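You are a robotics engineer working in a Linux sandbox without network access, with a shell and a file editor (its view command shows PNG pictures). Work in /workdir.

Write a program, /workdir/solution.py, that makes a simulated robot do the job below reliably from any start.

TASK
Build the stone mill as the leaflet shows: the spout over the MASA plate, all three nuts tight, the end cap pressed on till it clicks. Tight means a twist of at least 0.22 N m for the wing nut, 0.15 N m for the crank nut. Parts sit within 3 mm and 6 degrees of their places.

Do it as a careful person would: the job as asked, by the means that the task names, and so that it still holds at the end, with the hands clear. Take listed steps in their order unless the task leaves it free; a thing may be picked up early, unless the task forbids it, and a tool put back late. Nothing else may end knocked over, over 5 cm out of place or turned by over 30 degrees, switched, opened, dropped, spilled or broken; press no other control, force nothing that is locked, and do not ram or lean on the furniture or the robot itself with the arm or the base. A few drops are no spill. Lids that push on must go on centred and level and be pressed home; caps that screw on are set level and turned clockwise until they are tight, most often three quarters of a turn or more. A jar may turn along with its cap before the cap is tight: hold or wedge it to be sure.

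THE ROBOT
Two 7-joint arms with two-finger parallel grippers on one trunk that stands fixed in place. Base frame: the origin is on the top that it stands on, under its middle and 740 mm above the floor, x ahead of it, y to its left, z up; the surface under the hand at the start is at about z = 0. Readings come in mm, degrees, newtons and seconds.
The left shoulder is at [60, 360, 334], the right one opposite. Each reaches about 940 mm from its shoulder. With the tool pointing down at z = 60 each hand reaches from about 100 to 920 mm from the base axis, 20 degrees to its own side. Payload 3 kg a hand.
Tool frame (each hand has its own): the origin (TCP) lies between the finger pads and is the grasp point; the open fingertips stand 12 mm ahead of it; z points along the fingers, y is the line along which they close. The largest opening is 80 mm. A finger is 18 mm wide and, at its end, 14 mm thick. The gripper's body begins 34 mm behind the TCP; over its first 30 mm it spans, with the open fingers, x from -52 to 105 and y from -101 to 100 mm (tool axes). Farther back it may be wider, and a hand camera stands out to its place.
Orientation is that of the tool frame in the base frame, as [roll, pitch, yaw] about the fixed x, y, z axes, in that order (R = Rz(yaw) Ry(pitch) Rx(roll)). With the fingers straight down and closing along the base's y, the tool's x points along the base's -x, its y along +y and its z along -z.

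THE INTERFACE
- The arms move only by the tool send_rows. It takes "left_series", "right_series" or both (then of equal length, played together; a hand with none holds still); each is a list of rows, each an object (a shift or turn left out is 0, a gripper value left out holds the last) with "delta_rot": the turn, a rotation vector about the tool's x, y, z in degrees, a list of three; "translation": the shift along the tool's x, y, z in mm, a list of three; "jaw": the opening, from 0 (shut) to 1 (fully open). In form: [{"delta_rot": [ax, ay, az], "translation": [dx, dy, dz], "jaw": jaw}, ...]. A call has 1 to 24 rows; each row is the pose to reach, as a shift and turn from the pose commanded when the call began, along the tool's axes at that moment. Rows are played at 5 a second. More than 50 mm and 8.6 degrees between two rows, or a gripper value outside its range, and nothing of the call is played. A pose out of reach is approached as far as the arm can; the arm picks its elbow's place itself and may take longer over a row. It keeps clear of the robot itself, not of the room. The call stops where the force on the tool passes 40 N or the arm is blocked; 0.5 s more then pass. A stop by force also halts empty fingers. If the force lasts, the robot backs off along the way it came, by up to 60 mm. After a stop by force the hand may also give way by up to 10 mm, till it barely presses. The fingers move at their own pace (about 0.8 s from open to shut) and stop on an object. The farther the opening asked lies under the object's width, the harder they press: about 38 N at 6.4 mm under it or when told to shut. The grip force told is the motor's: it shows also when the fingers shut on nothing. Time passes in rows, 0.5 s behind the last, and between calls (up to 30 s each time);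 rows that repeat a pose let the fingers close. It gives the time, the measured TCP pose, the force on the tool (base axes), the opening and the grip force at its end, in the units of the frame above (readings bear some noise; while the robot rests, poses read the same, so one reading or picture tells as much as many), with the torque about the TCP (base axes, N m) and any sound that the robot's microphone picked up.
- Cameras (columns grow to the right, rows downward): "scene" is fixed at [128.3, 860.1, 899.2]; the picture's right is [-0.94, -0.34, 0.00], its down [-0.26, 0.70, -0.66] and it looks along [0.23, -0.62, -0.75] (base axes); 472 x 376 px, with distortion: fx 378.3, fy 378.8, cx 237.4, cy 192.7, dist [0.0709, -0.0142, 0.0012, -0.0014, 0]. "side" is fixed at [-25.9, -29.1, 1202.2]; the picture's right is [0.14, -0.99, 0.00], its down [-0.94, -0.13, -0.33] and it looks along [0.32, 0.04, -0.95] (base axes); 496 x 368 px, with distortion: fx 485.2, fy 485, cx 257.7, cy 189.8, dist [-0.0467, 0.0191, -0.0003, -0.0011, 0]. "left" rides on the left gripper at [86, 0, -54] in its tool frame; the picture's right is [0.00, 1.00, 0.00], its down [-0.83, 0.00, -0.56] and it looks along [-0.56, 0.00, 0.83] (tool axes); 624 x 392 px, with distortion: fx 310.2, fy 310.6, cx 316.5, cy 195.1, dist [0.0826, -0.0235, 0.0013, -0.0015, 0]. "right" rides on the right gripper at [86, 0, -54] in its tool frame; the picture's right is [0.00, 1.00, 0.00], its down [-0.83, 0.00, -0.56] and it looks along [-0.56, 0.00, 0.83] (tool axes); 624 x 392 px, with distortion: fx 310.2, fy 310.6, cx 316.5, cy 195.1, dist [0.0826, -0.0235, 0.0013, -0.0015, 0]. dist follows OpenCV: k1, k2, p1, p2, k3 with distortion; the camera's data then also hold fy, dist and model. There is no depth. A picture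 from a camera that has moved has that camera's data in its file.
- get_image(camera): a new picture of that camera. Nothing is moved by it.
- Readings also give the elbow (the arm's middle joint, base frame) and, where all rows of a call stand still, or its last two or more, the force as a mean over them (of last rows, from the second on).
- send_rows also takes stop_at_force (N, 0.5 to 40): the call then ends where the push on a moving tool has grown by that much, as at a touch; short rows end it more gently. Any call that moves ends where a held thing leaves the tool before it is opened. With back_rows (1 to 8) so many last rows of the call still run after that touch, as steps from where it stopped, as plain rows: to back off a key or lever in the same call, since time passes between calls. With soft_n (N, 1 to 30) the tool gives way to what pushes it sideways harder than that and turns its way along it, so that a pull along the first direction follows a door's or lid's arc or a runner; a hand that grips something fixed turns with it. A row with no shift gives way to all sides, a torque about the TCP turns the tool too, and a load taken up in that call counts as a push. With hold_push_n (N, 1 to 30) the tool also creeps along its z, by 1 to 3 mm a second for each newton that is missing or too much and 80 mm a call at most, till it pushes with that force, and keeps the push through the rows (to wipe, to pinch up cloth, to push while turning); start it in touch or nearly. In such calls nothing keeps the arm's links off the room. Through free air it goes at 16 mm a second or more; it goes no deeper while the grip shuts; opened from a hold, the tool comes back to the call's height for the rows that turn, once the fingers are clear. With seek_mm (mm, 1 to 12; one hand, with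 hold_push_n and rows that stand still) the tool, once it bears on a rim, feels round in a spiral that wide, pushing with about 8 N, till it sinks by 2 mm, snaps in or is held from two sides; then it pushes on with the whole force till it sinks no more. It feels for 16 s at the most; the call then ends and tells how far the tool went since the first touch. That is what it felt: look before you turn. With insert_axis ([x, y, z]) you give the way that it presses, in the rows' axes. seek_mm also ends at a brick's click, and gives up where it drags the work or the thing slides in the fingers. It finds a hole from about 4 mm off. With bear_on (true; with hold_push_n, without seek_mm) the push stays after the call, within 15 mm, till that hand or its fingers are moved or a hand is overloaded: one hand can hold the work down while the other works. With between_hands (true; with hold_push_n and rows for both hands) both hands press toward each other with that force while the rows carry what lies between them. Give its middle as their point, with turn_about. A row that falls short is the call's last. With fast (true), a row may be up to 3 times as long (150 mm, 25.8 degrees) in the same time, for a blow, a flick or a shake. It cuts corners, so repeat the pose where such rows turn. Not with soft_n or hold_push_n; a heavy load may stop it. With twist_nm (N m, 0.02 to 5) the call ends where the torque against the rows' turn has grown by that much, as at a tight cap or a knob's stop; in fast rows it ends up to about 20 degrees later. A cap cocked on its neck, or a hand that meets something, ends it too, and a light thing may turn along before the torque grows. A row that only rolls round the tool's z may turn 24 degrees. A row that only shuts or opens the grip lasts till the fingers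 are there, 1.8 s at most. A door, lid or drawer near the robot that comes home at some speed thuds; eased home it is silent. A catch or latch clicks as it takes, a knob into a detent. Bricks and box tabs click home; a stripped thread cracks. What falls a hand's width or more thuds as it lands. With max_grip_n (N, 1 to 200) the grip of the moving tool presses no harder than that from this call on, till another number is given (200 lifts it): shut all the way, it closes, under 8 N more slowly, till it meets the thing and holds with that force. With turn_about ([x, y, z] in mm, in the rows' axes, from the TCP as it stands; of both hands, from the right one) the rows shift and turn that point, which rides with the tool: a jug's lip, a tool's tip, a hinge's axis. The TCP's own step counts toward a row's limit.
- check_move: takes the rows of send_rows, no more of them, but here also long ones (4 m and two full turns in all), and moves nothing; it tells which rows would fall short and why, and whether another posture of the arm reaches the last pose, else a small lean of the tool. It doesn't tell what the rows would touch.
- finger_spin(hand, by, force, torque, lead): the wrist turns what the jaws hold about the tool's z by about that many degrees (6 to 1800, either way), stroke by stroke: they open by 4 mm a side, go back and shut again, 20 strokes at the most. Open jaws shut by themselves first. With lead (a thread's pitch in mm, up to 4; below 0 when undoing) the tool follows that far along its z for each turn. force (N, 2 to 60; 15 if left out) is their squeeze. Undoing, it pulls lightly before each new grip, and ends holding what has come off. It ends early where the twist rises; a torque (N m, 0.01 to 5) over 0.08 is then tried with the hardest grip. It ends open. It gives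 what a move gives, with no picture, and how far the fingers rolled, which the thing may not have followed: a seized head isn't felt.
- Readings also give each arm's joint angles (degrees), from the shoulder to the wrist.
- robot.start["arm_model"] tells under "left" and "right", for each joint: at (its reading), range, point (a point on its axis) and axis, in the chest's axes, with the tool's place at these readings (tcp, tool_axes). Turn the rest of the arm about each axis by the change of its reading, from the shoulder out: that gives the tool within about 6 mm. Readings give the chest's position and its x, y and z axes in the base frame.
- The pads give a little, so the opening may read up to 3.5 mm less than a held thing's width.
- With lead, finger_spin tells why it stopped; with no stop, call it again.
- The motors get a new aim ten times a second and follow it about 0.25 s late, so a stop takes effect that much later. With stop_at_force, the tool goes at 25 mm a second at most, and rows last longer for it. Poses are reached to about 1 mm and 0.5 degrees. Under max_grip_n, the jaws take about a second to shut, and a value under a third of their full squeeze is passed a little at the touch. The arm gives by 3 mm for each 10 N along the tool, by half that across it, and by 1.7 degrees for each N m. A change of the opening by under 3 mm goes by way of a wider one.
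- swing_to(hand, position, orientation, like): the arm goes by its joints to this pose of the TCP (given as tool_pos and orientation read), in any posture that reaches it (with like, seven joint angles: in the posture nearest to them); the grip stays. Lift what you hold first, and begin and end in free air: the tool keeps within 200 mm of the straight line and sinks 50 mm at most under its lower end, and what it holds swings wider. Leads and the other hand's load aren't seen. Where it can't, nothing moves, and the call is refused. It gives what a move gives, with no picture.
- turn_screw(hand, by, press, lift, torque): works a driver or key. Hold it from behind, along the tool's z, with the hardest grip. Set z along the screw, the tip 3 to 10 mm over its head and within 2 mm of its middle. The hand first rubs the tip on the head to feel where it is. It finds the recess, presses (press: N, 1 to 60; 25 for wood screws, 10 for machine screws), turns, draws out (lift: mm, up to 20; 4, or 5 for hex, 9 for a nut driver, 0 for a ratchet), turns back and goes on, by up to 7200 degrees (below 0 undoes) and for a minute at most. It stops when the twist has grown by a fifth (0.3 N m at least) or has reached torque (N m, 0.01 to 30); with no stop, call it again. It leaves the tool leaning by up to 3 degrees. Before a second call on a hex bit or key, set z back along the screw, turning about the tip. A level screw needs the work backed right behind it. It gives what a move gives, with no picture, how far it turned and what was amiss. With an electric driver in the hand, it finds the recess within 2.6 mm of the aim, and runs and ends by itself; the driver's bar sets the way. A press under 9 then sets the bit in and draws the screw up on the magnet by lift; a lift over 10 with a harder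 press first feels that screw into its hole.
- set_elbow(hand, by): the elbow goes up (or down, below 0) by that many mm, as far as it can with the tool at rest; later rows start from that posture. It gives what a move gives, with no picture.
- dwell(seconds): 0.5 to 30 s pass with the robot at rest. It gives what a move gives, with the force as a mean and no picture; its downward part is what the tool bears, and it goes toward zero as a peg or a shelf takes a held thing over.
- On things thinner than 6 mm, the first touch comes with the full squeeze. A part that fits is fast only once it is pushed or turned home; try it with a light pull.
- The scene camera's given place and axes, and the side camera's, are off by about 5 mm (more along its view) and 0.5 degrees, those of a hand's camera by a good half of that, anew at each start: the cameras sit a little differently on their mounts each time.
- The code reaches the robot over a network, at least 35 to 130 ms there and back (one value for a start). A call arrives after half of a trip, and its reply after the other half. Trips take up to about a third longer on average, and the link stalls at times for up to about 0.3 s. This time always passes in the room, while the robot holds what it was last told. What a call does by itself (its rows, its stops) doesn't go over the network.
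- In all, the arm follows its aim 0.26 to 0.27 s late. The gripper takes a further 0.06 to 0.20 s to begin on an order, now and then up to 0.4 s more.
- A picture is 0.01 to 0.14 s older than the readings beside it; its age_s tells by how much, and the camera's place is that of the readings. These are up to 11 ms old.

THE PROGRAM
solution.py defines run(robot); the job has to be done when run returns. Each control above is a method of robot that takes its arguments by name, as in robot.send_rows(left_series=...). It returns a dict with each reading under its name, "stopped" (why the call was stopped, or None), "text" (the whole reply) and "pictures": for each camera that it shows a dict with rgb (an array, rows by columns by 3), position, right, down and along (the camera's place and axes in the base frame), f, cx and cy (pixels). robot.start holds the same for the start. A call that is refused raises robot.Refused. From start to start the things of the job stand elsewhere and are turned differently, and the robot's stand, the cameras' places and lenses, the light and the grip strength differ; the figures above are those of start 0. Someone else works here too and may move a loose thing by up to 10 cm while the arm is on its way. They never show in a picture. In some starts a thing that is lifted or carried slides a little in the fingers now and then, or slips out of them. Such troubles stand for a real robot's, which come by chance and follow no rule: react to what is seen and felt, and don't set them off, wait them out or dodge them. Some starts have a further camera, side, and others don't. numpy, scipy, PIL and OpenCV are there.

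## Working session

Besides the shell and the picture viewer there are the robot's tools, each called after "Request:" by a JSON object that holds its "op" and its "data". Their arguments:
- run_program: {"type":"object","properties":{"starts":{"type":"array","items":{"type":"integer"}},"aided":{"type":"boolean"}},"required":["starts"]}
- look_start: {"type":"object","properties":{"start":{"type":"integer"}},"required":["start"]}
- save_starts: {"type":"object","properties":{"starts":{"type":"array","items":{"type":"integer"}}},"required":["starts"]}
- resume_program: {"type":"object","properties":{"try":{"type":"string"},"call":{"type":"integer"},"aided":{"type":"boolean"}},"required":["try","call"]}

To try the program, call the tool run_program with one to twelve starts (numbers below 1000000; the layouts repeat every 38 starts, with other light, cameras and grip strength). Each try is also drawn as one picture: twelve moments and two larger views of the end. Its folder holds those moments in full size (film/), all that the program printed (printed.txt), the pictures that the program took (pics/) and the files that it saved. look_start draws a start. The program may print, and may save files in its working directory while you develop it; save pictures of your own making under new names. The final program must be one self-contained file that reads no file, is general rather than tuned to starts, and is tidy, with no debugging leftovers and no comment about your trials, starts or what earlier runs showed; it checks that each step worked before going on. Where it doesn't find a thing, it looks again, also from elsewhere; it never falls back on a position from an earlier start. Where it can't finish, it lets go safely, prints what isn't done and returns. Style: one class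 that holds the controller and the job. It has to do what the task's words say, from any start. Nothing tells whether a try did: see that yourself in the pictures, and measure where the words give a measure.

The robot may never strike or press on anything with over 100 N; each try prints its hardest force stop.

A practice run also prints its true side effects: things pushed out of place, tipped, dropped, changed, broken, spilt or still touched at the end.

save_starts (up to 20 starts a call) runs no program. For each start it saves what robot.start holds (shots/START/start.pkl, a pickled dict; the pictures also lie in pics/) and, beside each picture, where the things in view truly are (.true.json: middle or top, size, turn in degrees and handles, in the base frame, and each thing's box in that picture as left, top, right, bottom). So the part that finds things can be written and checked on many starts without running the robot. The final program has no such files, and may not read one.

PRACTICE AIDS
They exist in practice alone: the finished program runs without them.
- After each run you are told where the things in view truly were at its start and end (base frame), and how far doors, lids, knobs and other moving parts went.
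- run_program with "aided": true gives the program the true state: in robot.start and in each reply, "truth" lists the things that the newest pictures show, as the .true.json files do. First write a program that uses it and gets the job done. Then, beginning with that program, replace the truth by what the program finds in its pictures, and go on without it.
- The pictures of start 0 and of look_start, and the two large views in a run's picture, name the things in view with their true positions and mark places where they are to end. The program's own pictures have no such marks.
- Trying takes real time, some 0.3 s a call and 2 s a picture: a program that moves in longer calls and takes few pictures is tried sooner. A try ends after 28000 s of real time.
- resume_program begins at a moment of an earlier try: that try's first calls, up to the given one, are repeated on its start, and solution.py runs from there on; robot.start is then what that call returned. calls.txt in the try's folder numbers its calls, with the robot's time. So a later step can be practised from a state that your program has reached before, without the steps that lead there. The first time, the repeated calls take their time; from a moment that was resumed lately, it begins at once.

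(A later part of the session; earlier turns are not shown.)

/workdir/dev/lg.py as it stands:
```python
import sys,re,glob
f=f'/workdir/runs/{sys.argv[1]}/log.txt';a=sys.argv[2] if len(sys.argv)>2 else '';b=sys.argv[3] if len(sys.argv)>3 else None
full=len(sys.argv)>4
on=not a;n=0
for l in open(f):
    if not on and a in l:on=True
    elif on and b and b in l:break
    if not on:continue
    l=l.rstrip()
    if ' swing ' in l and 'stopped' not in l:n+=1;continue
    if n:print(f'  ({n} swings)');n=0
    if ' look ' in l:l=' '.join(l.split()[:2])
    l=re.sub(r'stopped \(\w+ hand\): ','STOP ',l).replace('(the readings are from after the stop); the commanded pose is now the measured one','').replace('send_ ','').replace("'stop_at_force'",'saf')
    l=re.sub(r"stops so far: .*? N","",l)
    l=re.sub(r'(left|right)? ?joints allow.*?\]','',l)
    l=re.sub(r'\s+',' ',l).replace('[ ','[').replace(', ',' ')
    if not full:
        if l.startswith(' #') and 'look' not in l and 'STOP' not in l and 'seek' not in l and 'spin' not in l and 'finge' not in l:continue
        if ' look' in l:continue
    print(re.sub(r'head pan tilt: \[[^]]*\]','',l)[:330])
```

```bash
cd /workdir; cat runs/029_start89/log.txt | sed 's/F\[.*o[0-9.]* g[0-9.]*//' | sed -n '1,100p' | cut -c1-200
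```

```text
  #1 1.8 swing r like[ 40.8 -15.    0.  115.    0.   80.   42.1] q[ 38.8 -14.9   1.8 114.9   0.5  80.1  41.8] -> [422.0, -47.3, 468.3] [180.0, -0.1, 178.6]   
  #2 4.7 swing r like[-29.4 -15.    0.6 115.    0.2  80.   34. ] q[-28.3 -15.   -0.3 115.   -0.2  79.9  34.2] -> [480.2, -589.6, 468.0] [-180.0, 0.1, 117.2]   
  #3 6.5 swing r like[-65. -15.   0. 115.   0.  80.  30.] q[-64.8 -15.   -0.2 115.    0.1  80.1  29.9] -> [261.8, -793.7, 467.5] [-180.0, -0.2, 85.0]   
  #4 9.5 swing l like[-13.4 -18.7  -0.2 124.7   3.3 100.5 -13.4] q[-13.2 -18.6  -0.5 124.6   3.3 100.6 -13.2] -> [408.3, 431.7, 409.4] [-169.9, -25.0, 178.4]   
  #5 10.8 swing l like[  7.2 -17.1   0.1 121.2   4.4 109.9   7.6] q[  7.  -17.3   0.4 121.3   4.4 109.7   7.6] -> [391.0, 299.6, 426.4] [179.9, -34.0, 180.0]   
  #6 look left -look_from_above
  #7 15.6 swing l like[-55.4 -15.    0.  115.    0.   80.    7.6] q[-54.5 -14.9  -1.  114.9  -0.2  80.1   7.7] -> [330.2, 755.0, 468.1] [-180.0, -0.1, -116.9]   
  #8 18.1 swing l like[-75.3  36.8  17.4  69.   24.6  77.6  83. ] q[-73.2  36.5  14.1  68.7  26.4  78.1  82.1] -> [475.2, 962.9, 346.5] [-180.0, -34.1, -30.1]   
  #9 look left -look_from_above
  #10 19.9 swing l like[-99.2  21.   12.7  89.8  25.7  86.7  57.9] q[-99.4  21.1  12.9  89.6  25.5  86.9  58.2] -> [174.8, 962.5, 347.3] [179.8, -34.2, -29.8]   
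  #11 look left -look_from_above
  #12 21.9 swing l like[-86.5  -8.3   4.6 125.   20.9  91.5  33.1] q[-83.8  -8.5   1.9 125.3  20.7  91.1  33.3] -> [189.7, 747.4, 346.4] [-179.8, -34.1, -60.0]   
  #13 look left -look_from_above
  #14 24.2 swing l like[-63.4  12.1  12.4 102.5  29.6  80.5  60.2] q[-64.5  12.1  13.4 102.7  29.3  80.3  60.2] -> [488.5, 748.8, 347.3] [-179.9, -34.1, -59.9]   
  #15 look left -look_from_above
  #16 26.6 swing l like[-39.8  -2.4   8.4 119.7  29.3  83.2  49.7] q[-44.   -2.3  12.5 119.6  29.3  83.5  49.6] -> [510.1, 524.0, 346.6] [179.8, -34.3, -89.9]   
  #17 look left -look_from_above
  #18 29.2 swing l like[-48.8 -35.    0.  147.9   6.4 100.8  10.5] q[-48.5 -34.8  -0.3 147.8   6.3 100.8  10.6] -> [230.9, 518.1, 347.0] [180.0, -34.3, -120.0]   
  #19 look left -look_from_above
  #20 32.0 swing l like[ 18.7 -39.2   0.1 150.9  10.7 100.8  17.6] q[ 19.  -39.2  -0.1 151.   10.3 100.7  17.8] -> [251.3, 252.5, 346.7] [179.8, -34.0, 179.9]   
  #21 look left -look_from_above
  #22 35.0 swing l like[ -1.7 -15.2  -1.8 135.9  37.1  66.7  69.2] q[  0.2 -15.2  -3.7 135.9  36.7  66.7  69.5] -> [510.3, 293.6, 347.1] [179.8, -34.3, -90.0]   
  #23 look left -look_from_above
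  #24 37.8 swing l like[-62.  -15.   -0.2 116.    1.7  79.4  31.8] q[-62.6 -15.1   0.3 116.1   1.8  79.3  31.7] -> [286.4, 779.8, 461.6] [-178.7, -1.1, -85.6]   
  #25 38.6 swing l like[-65. -15.   0. 115.   0.  80.  30.] q[-63.7 -15.1  -1.4 115.2  -0.1  79.8  29.9] -> [261.2, 793.7, 467.7] [-179.7, -0.1, -85.1]   
  #26 44.4 swing r like[-64.6 -14.5  -0.3 110.4  -0.1  84.2  30. ] q[-64.3 -14.6  -0.5 110.5  -0.1  84.2  30.1] -> [262.6, -793.4, 496.4] [180.0, 0.0, 85.1]   
  #27 45.3 swing r like[-64.6 -13.8  -0.3 105.6  -0.1  88.3  30. ] q[-64.1 -13.9  -0.7 105.7  -0.2  88.3  30.1] -> [262.7, -793.1, 523.9] [-179.9, -0.1, 85.1]   
  #28 46.1 swing r like[-64.6 -13.3  -0.3 103.   -0.1  90.4  30. ] q[-63.9 -13.4  -0.8 103.1  -0.2  90.4  30.1] -> [262.6, -793.0, 537.9] [-179.9, -0.1, 85.1]   
  #29 47.0 swing r like[-64.6 -12.7  -0.3 100.3  -0.1  92.5  30. ] q[-63.8 -12.8  -1.  100.4  -0.2  92.5  30.1] -> [262.5, -793.4, 551.8] [-179.9, -0.1, 85.1]   
  #30 47.8 swing r like[-64.6 -12.   -0.3  97.5  -0.1  94.7  30. ] q[-63.7 -12.1  -1.1  97.5  -0.2  94.7  30.1] -> [262.5, -793.1, 566.3] [180.0, -0.1, 85.1]   
  #31 48.8 swing r like[-64.6 -10.3  -0.3  91.3  -0.1  99.1  30. ] q[-63.4 -10.3  -1.3  91.4  -0.2  99.1  30.2] -> [263.2, -793.2, 593.9] [-179.9, -0.1, 85.1]   
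  #32 49.6 swing r like[-64.6  -9.3  -0.3  88.   -0.1 101.4  30. ] q[-63.2  -9.3  -1.4  88.1  -0.2 101.3  30.2] -> [263.3, -792.9, 607.6] [-179.9, -0.1, 85.1]   
  #33 50.5 swing r like[-64.6  -8.1  -0.3  84.5  -0.1 103.7  30. ] q[-63.1  -8.2  -1.5  84.6  -0.2 103.6  30.2] -> [263.3, -793.2, 621.7] [180.0, -0.1, 85.1]   
  #34 51.4 swing r like[-64.6  -6.8  -0.3  80.7  -0.1 106.2  30. ] q[-63.   -6.8  -1.7  80.7  -0.2 106.1  30.2] -> [263.3, -792.9, 636.0] [-179.9, -0.1, 85.1]   
  #35 52.3 swing r like[-64.6  -5.2  -0.3  76.6  -0.1 108.7  29.9] q[-62.8  -5.3  -1.8  76.6  -0.2 108.8  30.2] -> [263.5, -792.7, 650.2] [-179.9, -0.1, 85.1]   
  #36 53.2 swing r like[-64.6  -3.4  -0.3  72.1  -0.  111.5  29.9] q[-62.7  -3.4  -2.   72.1  -0.1 111.4  30.1] -> [263.2, -793.5, 664.0] [-179.9, -0.1, 85.1]   
  #37 54.1 swing r like[-64.6  -1.4  -0.3  67.1  -0.  114.4  29.9] q[-62.6  -1.5  -2.2  67.2  -0.1 114.3  30. ] -> [263.0, -793.2, 677.9] [180.0, -0.1, 85.1]   
  #38 55.0 swing r like[-64.6   0.8  -0.3  62.1  -0.  117.2  29.9] q[-62.6   0.7  -2.4  62.2   0.  117.2  30. ] -> [262.7, -792.7, 690.4] [180.0, -0.1, 85.1]   
  #39 56.1 swing r like[-64.6   3.   -0.3  57.1  -0.  120.   29.9] q[-62.6   3.   -2.5  57.2   0.2 119.9  29.8] -> [262.9, -794.0, 700.5] [180.0, -0.1, 85.1]   
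  #40 57.0 swing r like[-64.6   5.4  -0.4  52.1   0.  122.6  29.9] q[-62.6   5.3  -2.7  52.4   0.3 122.5  29.8] -> [262.9, -794.2, 709.1] [180.0, -0.1, 85.1]   
  #41 57.9 swing r like[-63.8   3.5  -1.   47.1  -0.3 128.8  29.6] q[-62.1   3.8  -2.9  46.6  -0.2 129.   29.4] -> [245.5, -754.9, 746.4] [180.0, 0.7, 85.6]   
  #42 60.1 swing r like[-19.7  17.   34.9  27.9 -10.5 119.6  76.6] q[-13.   17.   23.3  26.2  -5.9 120.1  75.3] -> [572.5, -351.5, 781.9] [162.3, 1.8, 109.0]   
  #43 62.0 swing r like[ 14.8  27.7  65.6  12.6 -18.8 111.9 115. ] q[ -9.8  13.8  59.1  39.4  10.   99.9 110.3] -> [459.6, -7.2, 836.6] [152.5, -29.6, 126.8]   
  #44 67.7 swing r like[ -8.9  16.7  63.   36.7   5.  100.8 112.6] q[ -7.8  15.4  58.7  37.4   8.2 100.5 111.5] -> [465.3, -8.8, 835.9] [152.9, -30.2, 125.9]   
  #45 68.6 swing r like[ -3.9  18.9  63.4  32.2   0.1 103.1 114. ] q[ -1.6  18.   57.9  31.9   3.4 103.3 113.4] -> [459.3, -5.5, 838.9] [153.2, -29.7, 125.7]   
  #46 69.5 swing r like[ -0.9  20.7  65.9  29.6  -4.9 104.8 115.6] q[  1.9  19.8  59.   28.9  -0.8 104.9 114.5] -> [454.4, -0.0, 838.9] [153.4, -29.2, 126.0]   
  #47 70.4 swing r like[  5.1  21.5  66.7  28.9 -10.3 107.7 116. ] q[  7.3  20.4  60.7  28.5  -6.2 107.6 115.1] -> [428.3, 25.9, 825.4] [156.0, -25.7, 127.8]   
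  #48 71.3 swing r like[  9.9  20.7  62.8  28.  -10.  109.5 116. ] q[ 11.2  20.8  61.3  27.3  -9.8 109.6 115.9] -> [410.6, 37.3, 822.1] [156.9, -23.9, 128.7]   
  #49 72.2 swing r like[ 14.9  22.6  60.7  24.3 -12.6 111.5 116. ] q[ 10.5  20.8  61.6  28.6  -9.3 109.5 115.7] -> [411.2, 41.0, 816.0] [157.8, -23.7, 128.8]   
  #50 73.1 swing r like[ 18.2  21.2  61.6  24.9 -15.5 113.2 116. ] q[ 15.8  19.8  60.3  27.6 -12.1 111.9 115.7] -> [379.2, 53.0, 817.1] [158.1, -20.5, 130.9]   
  #51 74.1 swing r like[ 22.9  19.4  61.5  28.2 -17.6 115.8 116. ] q[ 23.1  19.   59.5  28.5 -15.7 115.5 115.7] -> [330.7, 76.4, 804.0] [161.0, -15.7, 134.4]   
  #52 75.0 swing r like[ 27.2  18.9  59.3  29.4 -17.6 118.1 116. ] q[ 27.2  18.9  59.5  29.5 -17.9 118.  116. ] -> [301.9, 89.4, 790.9] [163.7, -12.7, 136.6]   
  #53 75.9 swing r like[ 31.2  20.   60.6  27.2 -21.6 120.7 116. ] q[ 29.8  19.2  60.   28.7 -19.9 119.8 115.7] -> [286.7, 91.6, 789.2] [164.4, -11.4, 138.2]   
  #54 76.7 swing r like[ 37.3  19.9  61.   25.6 -25.8 124.3 116. ] q[ 35.5  18.8  59.9  27.6 -23.  123.1 115.8] -> [250.3, 94.0, 789.0] [165.5, -8.7, 141.0]   
  #55 77.6 swing r like[ 41.7  19.7  60.4  25.4 -26.9 127.5 116. ] q[ 39.8  18.4  59.2  27.6 -23.8 126.3 115.8] -> [219.0, 94.8, 782.7] [167.9, -6.6, 143.8]   
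  #56 78.6 swing r like[ 46.1  18.8  56.7  25.  -26.2 129.1 116. ] q[ 40.   16.8  59.7  29.9 -23.3 126.8 116.4] -> [198.8, 93.6, 781.8] [168.6, -5.1, 144.8]   
  #57 79.5 swing r like[ 48.   16.7  57.   28.5 -24.2 131.1 116. ] q[ 48.1  17.   57.7  28.2 -25.2 131.3 116.1] -> [156.0, 90.1, 776.6] [171.2, -2.6, 149.1]   
  #58 80.3 swing r like[ 53.   19.   54.8  24.5 -26.8 133.4 116. ] q[ 46.2  16.9  58.6  29.9 -23.8 130.8 116.5] -> [157.1, 93.1, 771.1] [172.2, -2.6, 149.1]   
  #59 81.2 swing r like[ 55.1  18.   55.   25.  -27.5 134.7 116. ] q[ 51.   16.8  57.3  28.1 -25.5 133.1 116.2] -> [135.9, 86.7, 774.6] [172.5, -1.5, 151.1]   
  #60 82.2 swing r like[ 58.6  16.9  58.1  26.  -31.  137.2 116. ] q[ 55.2  14.8  56.8  29.5 -26.5 135.2 115.9] -> [97.7, 75.3, 776.5] [173.1, 1.4, 154.6]   
  #61 84.2 swing r like[ 12.4  21.9  31.2  27.7  13.9 111.2 116. ] q[  7.7  23.9  44.5  27.    5.5 111.1 117.6] -> [498.4, -11.6, 777.5] [166.8, -29.7, 115.1]   
  #62 85.5 swing r like[ 15.1  21.5  26.2  27.   16.4 111.7 116. ] q[  7.8  23.4  44.5  27.3   5.7 111.1 118.1] -> [494.7, -10.6, 779.9] [166.8, -29.7, 114.8]   
  #63 87.0 swing r like[ 16.1  20.5  21.2  28.4  20.1 111.1 116. ] q[  9.2  22.6  38.7  27.6   9.7 110.9 118.7] -> [497.9, -13.3, 779.9] [167.6, -30.3, 112.9]   
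  #64 88.4 swing r like[ 17.4  19.3  16.2  30.5  23.7 110.4 116. ] q[ 10.3  20.9  32.   29.6  15.2 110.1 118. ] -> [501.4, -16.7, 779.8] [168.1, -31.0, 111.8]   
  #65 89.8 swing r like[ 18.6  17.7  11.2  33.   27.2 109.5 116. ] q[ 17.6  18.1  13.4  32.5  26.1 109.6 116.3] -> [505.8, -21.7, 779.8] [168.8, -32.0, 110.0]   
  #66 90.7 swing r like[ 21.7  17.1   6.2  34.5  29.4 108.9 116. ] q[ 17.6  17.   13.4  35.1  26.2 108.3 116.5] -> [506.7, -17.7, 775.7] [169.4, -32.1, 109.2]   
  #67 91.6 swing r like[ 24.6  17.1   1.2  35.1  31.7 108.5 116. ] q[ 17.6  17.   13.4  35.9  26.5 107.4 117.1] -> [509.5, -14.0, 773.6] [169.8, -32.7, 108.3]   
  #68 92.8 swing r like[ 26.6  14.5  -2.4  40.1  33.1 106.7 116. ] q[ 24.7  14.5   0.5  40.1  32.1 106.6 116.2] -> [511.8, -17.4, 769.6] [171.0, -33.3, 106.2]   
  #69 93.8 swing r like[ 27.3  11.8  -2.9  45.1  32.7 104.6 116. ] q[ 25.   11.7   0.3  45.3  31.6 104.3 116. ] -> [510.7, -18.0, 765.0] [171.6, -33.4, 104.9]   
  #70 94.8 swing r like[ 27.5   9.3  -2.6  50.1  32.  102.4 116. ] q[ 25.3   9.4   0.3  50.2  31.2 102.1 116.2] -> [511.0, -17.9, 756.8] [172.6, -33.5, 103.3]   
  #71 95.7 swing r like[ 27.6   7.   -2.4  55.1  31.4 100.  116. ] q[ 25.5   7.5   0.2  54.2  31.  100.4 116.3] -> [510.9, -18.1, 748.5] [173.5, -33.6, 102.0]   
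  #72 96.6 swing r like[ 27.8   4.7  -2.1  60.1  30.9  97.5 116. ] q[ 25.7   5.    0.3  59.6  30.6  97.8 116.2] -> [509.8, -17.9, 738.4] [174.1, -33.7, 100.7]   
  #73 97.5 swing r like[ 27.9   2.5  -1.8  65.1  30.6  95.  116. ] q[ 25.9   2.7   0.3  64.7  30.3  95.1 116. ] -> [510.4, -18.2, 725.8] [174.7, -33.7, 99.3]   
  #74 98.4 swing r like[ 28.    0.5  -1.7  69.9  30.3  92.4 116. ] q[ 26.    0.7   0.5  69.6  30.1  92.5 116.3] -> [510.5, -18.2, 711.2] [175.7, -33.8, 97.5]   
  #75 99.3 swing r like[ 28.1  -1.2  -1.5  74.3  30.2  90.  116. ] q[ 26.   -1.    0.6  73.9  30.3  90.2 116.1] -> [510.7, -17.8, 697.4] [176.6, -34.1, 96.2]   
  #76 100.2 swing r like[ 28.3  -2.7  -1.4  78.2  30.1  87.7 116. ] q[ 26.   -2.6   0.8  78.1  30.2  87.8 116.2] -> [509.9, -17.7, 683.6] [177.2, -34.2, 94.8]   
  #77 101.1 swing r like[ 28.4  -4.   -1.4  81.9  30.1  85.6 116. ] q[ 26.   -3.8   0.9  81.6  30.3  85.8 115.8] -> [510.1, -17.7, 669.5] [177.9, -34.2, 93.9]   
  #78 102.0 swing r like[ 28.6  -5.1  -1.4  85.3  30.1  83.5 116. ] q[ 26.   -5.    1.1  85.2  30.3  83.6 115.9] -> [509.8, -17.9, 655.0] [178.5, -34.1, 92.6]   
  #79 103.0 swing r like[ 29.   -6.9  -1.4  91.4  30.3  79.6 116. ] q[ 25.9  -6.8   1.5  91.3  30.6  79.8 116. ] -> [510.7, -18.1, 626.9] [180.0, -34.1, 90.1]   
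  #80 103.9 swing r like[ 29.3  -7.6  -1.5  94.3  30.4  77.7 115.3] q[ 25.9  -7.6   1.7  94.1  30.8  77.9 115. ] -> [509.9, -18.1, 613.5] [179.9, -34.2, 90.2]   
  #81 104.8 swing r like[ 29.5  -8.3  -1.5  97.   30.6  75.8 114.4] q[ 25.9  -8.1   1.8  96.7  31.1  76.1 114. ] -> [510.6, -17.9, 599.1] [-180.0, -34.2, 90.1]   
  #82 105.7 swing r like[ 30.   -9.2  -1.7 102.   31.1  72.1 112.6] q[ 25.9  -9.1   2.1 101.7  31.7  72.6 112.1] -> [510.4, -18.1, 571.4] [-180.0, -34.2, 90.1]   
  #83 106.6 swing r like[ 30.6  -9.8  -1.9 106.5  31.7  68.6 110.8] q[ 25.9  -9.8   2.4 106.3  32.4  69.  110.1] -> [510.3, -18.3, 543.1] [179.9, -34.2, 90.2]   
  #84 107.5 swing r like[ 31.4 -10.1  -2.2 112.5  32.9  63.4 107.8] q[ 26.  -10.    2.8 112.3  33.8  63.9 107.1] -> [510.5, -18.1, 500.9] [179.9, -34.2, 90.2]   
  #85 108.4 swing r like[ 31.9  -9.8  -2.4 116.1  33.9  60.  105.8] q[ 26.   -9.7   3.1 115.9  34.9  60.5 105. ] -> [510.6, -18.3, 472.5] [-180.0, -34.2, 90.1]   
  #86 109.3 swing r like[ 32.7  -8.8  -2.6 120.8  35.9  55.  102.4] q[ 26.3  -8.7   3.5 120.6  36.9  55.6 101.7] -> [510.3, -17.9, 431.2] [179.9, -34.2, 90.2]   
  #87 110.2 swing r like[ 33.3  -7.   -2.7 124.7  38.5  50.3  98.6] q[ 26.6  -7.    3.9 124.5  39.3  50.8  98. ] -> [510.3, -18.1, 389.4] [179.9, -34.2, 90.2]   
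  #88 111.1 swing r like[ 33.9  -4.5  -2.6 127.7  41.8  45.7  94.3] q[ 27.   -4.5   4.2 127.6  42.4  46.1  93.8] -> [510.3, -18.0, 346.8] [-180.0, -34.2, 90.1]   
  #89 look right -look_from_above
  #90 117.2 swing r like[ 26.4  -7.    4.  124.5  39.4  50.8  97.9] q[ 26.3  -6.9   4.2 124.5  39.3  50.8  98.1] -> [510.2, -18.0, 388.8] [179.9, -34.1, 90.1]   
  #91 118.2 swing r like[ 25.8  -8.8   4.  120.6  37.   55.7 101.6] q[ 25.7  -8.7   4.1 120.6  36.9  55.6 101.8] -> [510.0, -17.6, 431.4] [179.9, -34.1, 90.1]   
  #92 119.1 swing r like[ 25.1  -9.8   4.  116.   35.1  60.6 104.9] q[ 25.1  -9.8   4.1 116.   35.   60.5 105.1] -> [509.8, -17.7, 472.7] [179.9, -34.1, 90.1]   
  #93 120.0 swing r like[ 24.5 -10.    4.1 112.4  34.1  64.  106.9] q[ 24.7 -10.    4.  112.4  33.9  63.9 107.1] -> [509.8, -17.9, 500.6] [179.9, -34.1, 90.1]   
  #94 120.9 swing r like[ 23.7  -9.8   4.3 106.4  32.9  69.2 109.9] q[ 24.3  -9.8   3.9 106.4  32.6  69.1 110.1] -> [509.9, -17.8, 542.9] [180.0, -34.1, 90.1]   
  #95 121.8 swing r like[ 23.2  -9.2   4.5 101.8  32.2  72.7 111.8] q[ 24.   -9.2   3.8 101.8  31.9  72.6 112.1] -> [509.7, -17.6, 570.5] [180.0, -34.1, 90.1]   
  #96 122.7 swing r like[ 22.7  -8.2   4.6  96.8  31.6  76.3 113.7] q[ 23.8  -8.2   3.8  96.8  31.3  76.2 114. ] -> [509.9, -17.3, 598.9] [180.0, -34.1, 90.1]   
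  #97 123.6 swing r like[ 22.4  -7.6   4.7  94.2  31.4  78.1 114.7] q[ 23.7  -7.5   3.7  94.1  31.1  78.  114.9] -> [510.2, -17.4, 612.4] [180.0, -34.1, 90.1]   
  #98 124.4 swing r like[ 22.2  -6.9   4.8  91.3  31.1  80.  115.6] q[ 23.6  -6.8   3.7  91.3  30.8  79.9 115.9] -> [510.0, -17.5, 626.7] [180.0, -34.1, 90.1]   
  #99 125.4 swing r like[ 21.8  -5.1   4.9  85.2  30.8  83.9 116. ] q[ 23.4  -5.    3.5  85.   30.5  83.8 116.3] -> [509.8, -17.2, 655.5] [178.9, -34.1, 92.0]   
  #100 126.3 swing r like[ 21.7  -3.9   5.   81.8  30.6  85.9 116. ] q[ 23.4  -3.8   3.4  81.6  30.5  85.9 116.2] -> [510.0, -17.5, 669.3] [178.3, -34.2, 93.4]   
```

```bash
cd /workdir; python3 dev/lg.py 029_start85 "PART hopper" "PART bridge" | cut -c1-200 | head -90
```

```text
PART hopper
 plan hopper right True 2.24 [45.47 -26.25 48.0 35.32 20.39 57.58]
  (4 swings)
 confirm [-0.0 -0.35 -0.0 -0.0 -0.0 0.2] 0.45
 confirm [0.01 0.06 -0.08 0.0 -0.0 -0.02] 0.27
 grasp [-4.21 -1.18 -0.72 0.03 0.16 -0.26] 0.17 2.8
  (4 swings)
 slid [1.05 0.04 -1.03 -2.12 0.79 -0.44] 0.15 0.26 0.17
 drift [0.07 0.44 -0.62 0.03 -0.02 0.0] 0.79
 mate [0.0 -0.01 4.0 0.11 0.06 8.79] 0.61
 slid [0.02 0.02 -0.04 -0.21 -0.05 -0.09] 0.29 0.29 0.17
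 drift [0.09 0.13 -0.52 0.01 -0.01 0.02] 0.78
 mate [-0.0 -0.01 4.0 0.08 0.0 8.22] 0.59
 felt 0 16.44 [0.0 0.0 0.0] [-0.2 1.1 2.9]
 felt 1 16.44 [-0.81 -0.46 0.0] [0.9 0.0 4.1]
 felt 2 16.64 [0.27 -0.33 0.0] [-0.9 -0.1 4.0]
 drift [-0.21 -0.02 -0.47 0.01 -0.02 0.01] 0.75
 slid [0.01 0.01 -0.05 -0.22 -0.05 -0.05] 0.28 0.28 0.17
 felt 3 16.32 [0.0 0.0 0.0] [-0.7 -0.4 1.8]
 felt 4 16.4 [-0.91 0.62 0.0] [0.3 0.0 3.8]
 felt 5 16.31 [0.31 -0.55 0.0] [0.5 0.3 4.2]
 drift [-0.19 0.07 -0.51 0.01 -0.02 0.01] 0.74
 slid [0.03 -0.01 -0.02 -0.16 -0.01 -0.06] 0.31 0.31 0.17
 felt 6 16.86 [0.0 0.0 0.0] [2.0 0.0 4.1]
 felt 7 16.95 [-0.54 0.66 0.0] [0.4 1.1 1.4]
 felt 8 17.04 [0.27 -0.43 0.0] [-0.2 0.0 3.7]
 drift [-0.25 0.18 -0.44 0.01 -0.02 0.01] 0.74
 slid [0.02 0.01 -0.04 -0.17 0.03 -0.01] 0.3 0.3 0.17
 felt 9 16.54 [0.0 0.0 0.0] [0.6 -0.9 2.7]
 felt 10 16.53 [-1.0 -0.95 0.0] [0.3 0.9 3.6]
 felt 11 16.72 [1.13 1.44 0.0] [0.9 -0.7 5.1]
 drift [-0.36 0.27 -0.51 0.02 -0.01 0.0] 0.75
 slid [0.01 -0.0 -0.0 -0.08 0.0 -0.02] 0.3 0.3 0.17
 felt 12 16.59 [0.0 0.0 0.0] [1.5 0.8 3.5]
 felt 13 16.87 [2.14 1.38 0.0] [0.3 -0.1 3.6]
 felt 14 16.66 [3.16 2.86 0.0] [-0.5 0.1 3.6]
 drift [-0.31 0.15 -0.51 0.02 -0.02 0.01] 0.75
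 slid [0.01 -0.0 0.01 -0.04 -0.0 -0.02] 0.31 0.31 0.17
CHECKPOINT trouble1 300
 TROUBLE the hopper would not go down
  (5 swings)
 slid [0.08 -0.02 0.1 0.14 0.06 -0.14] 0.22 0.22 0.17
 confirm [-4.75 1.07 0.0 0.0 -0.0 0.05] 0.46
 plan hopper left True 0.35 [37.12 37.12 48.0 -36.94 15.3 -43.21]
  (8 swings)
 confirm [-0.96 -3.23 0.0 0.0 0.0 -0.0] 0.27
 confirm [-1.02 2.8 1.12 -0.0 -0.0 0.0] 0.31
 grasp [-2.55 -2.19 1.85 0.03 -0.02 -0.1] 0.27 4.2
  (3 swings)
 slid [-0.91 0.01 1.54 -0.26 2.29 -0.8] 0.16 0.29 0.27
 drift [-2.13 0.15 0.52 -0.01 0.06 -0.02] 0.76
 mate [-0.02 0.0 4.0 -0.06 -0.1 10.44] 0.6
 slid [-0.02 0.01 0.02 -0.01 -0.03 -0.03] 0.3 0.3 0.27
 drift [-2.22 0.33 0.44 -0.0 0.07 -0.02] 0.77
 mate [-0.01 0.01 4.0 -0.14 -0.05 11.57] 0.58
 felt 0 9.29 [0.0 0.0 0.0] [-0.8 -0.1 0.0]
 felt 0 -1.41 [0.0 0.0 0.0] [-0.1 -0.1 1.4]
 felt 0 -2.61 [0.0 0.0 0.0] [0.0 -0.3 5.2]
 seated at [-0.35 -0.34 76.89 0.18 0.04 -59.9]
 drift [-1.94 -0.22 0.51 -0.02 0.05 -0.0] 0.74
 lies at [-0.49 0.59 80.12 -0.68 0.3 -60.13] [-0.44 0.55 0.62 -0.7 -0.07 -0.05] 0.6
CHECKPOINT hopper 342
```

```bash
cd /workdir; ls; ls src dev runs | head -150; wc -l src/*.py
```

```text
dev
pics
runs
shots
solution.py
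src
start0
v
dev:
__pycache__
_h.py
ba.py
build.py
cal.pkl
cam.py
dv.py
ex.py
h1.py
h10.py
h11.py
h12.py
h13.py
h14.py
h2.py
h3.py
h4.py
h5.py
h6.py
h7.py
h8.py
h9.py
hook_base.py
lay.py
lg.py
likeerr.py
map.py
meas.py
mill.py
mill_old.py
mk.sh
mont.py
ov.py
p0.txt
p1.txt
pf.py
pk.py
rings.py
src_bak_027
src_bak_029
sub.py
t1.py
t10.py
t11.py
t12.py
t13.py
t14.py
t15.py
t15.sh
t16.py
t17.py
t18.py
t19.py
t2.py
t20.py
t21.py
t22.py
t23.py
t24.py
t25.py
t26.py
t27.py
t28.py
t29.py
t3.py
t30.py
t31.py
t31b.py
t32.py
t33.py
t34.py
t35.py
t36.py
t37.py
t38.py
t39.py
t4.py
t40.py
t41.py
t5.py
t50.py
t51.py
t52.py
t53.py
t54.py
t55.py
t56.py
t57.py
t58.py
t59.py
t6.py
t60.py
t7.py
t8.py
t9.py
undef.py
worlds.pkl

runs:
003_start0
004_start0
005_start0
006_start0
007_start0
007_start13
008_start1
008_start10
008_start15
008_start19
008_start26
008_start3
008_start31
008_start37
008_start5
008_start6
008_start7
008_start8
009_start0
009_start1
009_start12
009_start16
009_start17
009_start2
009_start4
009_start9
010_start0
011_start0
012_start1
012_start4
013_start1
013_start4
014_start1
015_start1
016_start1
016_start10
016_start26
016_start6
017_start26
018_start10
018_start20
018_start21
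018_start6
019_start10
019_start20
019_start25
019_start6
020_start1
020_start20
020_start25
   146 src/a_geom.py
    60 src/b_parts.py
   159 src/c_arm.py
   285 src/d_vision.py
   198 src/e_find.py
   143 src/f_kinds.py
   342 src/m_motion.py
   294 src/n_see.py
   213 src/o_plan.py
    42 src/p_steps.py
   527 src/q_work.py
  2409 total
```

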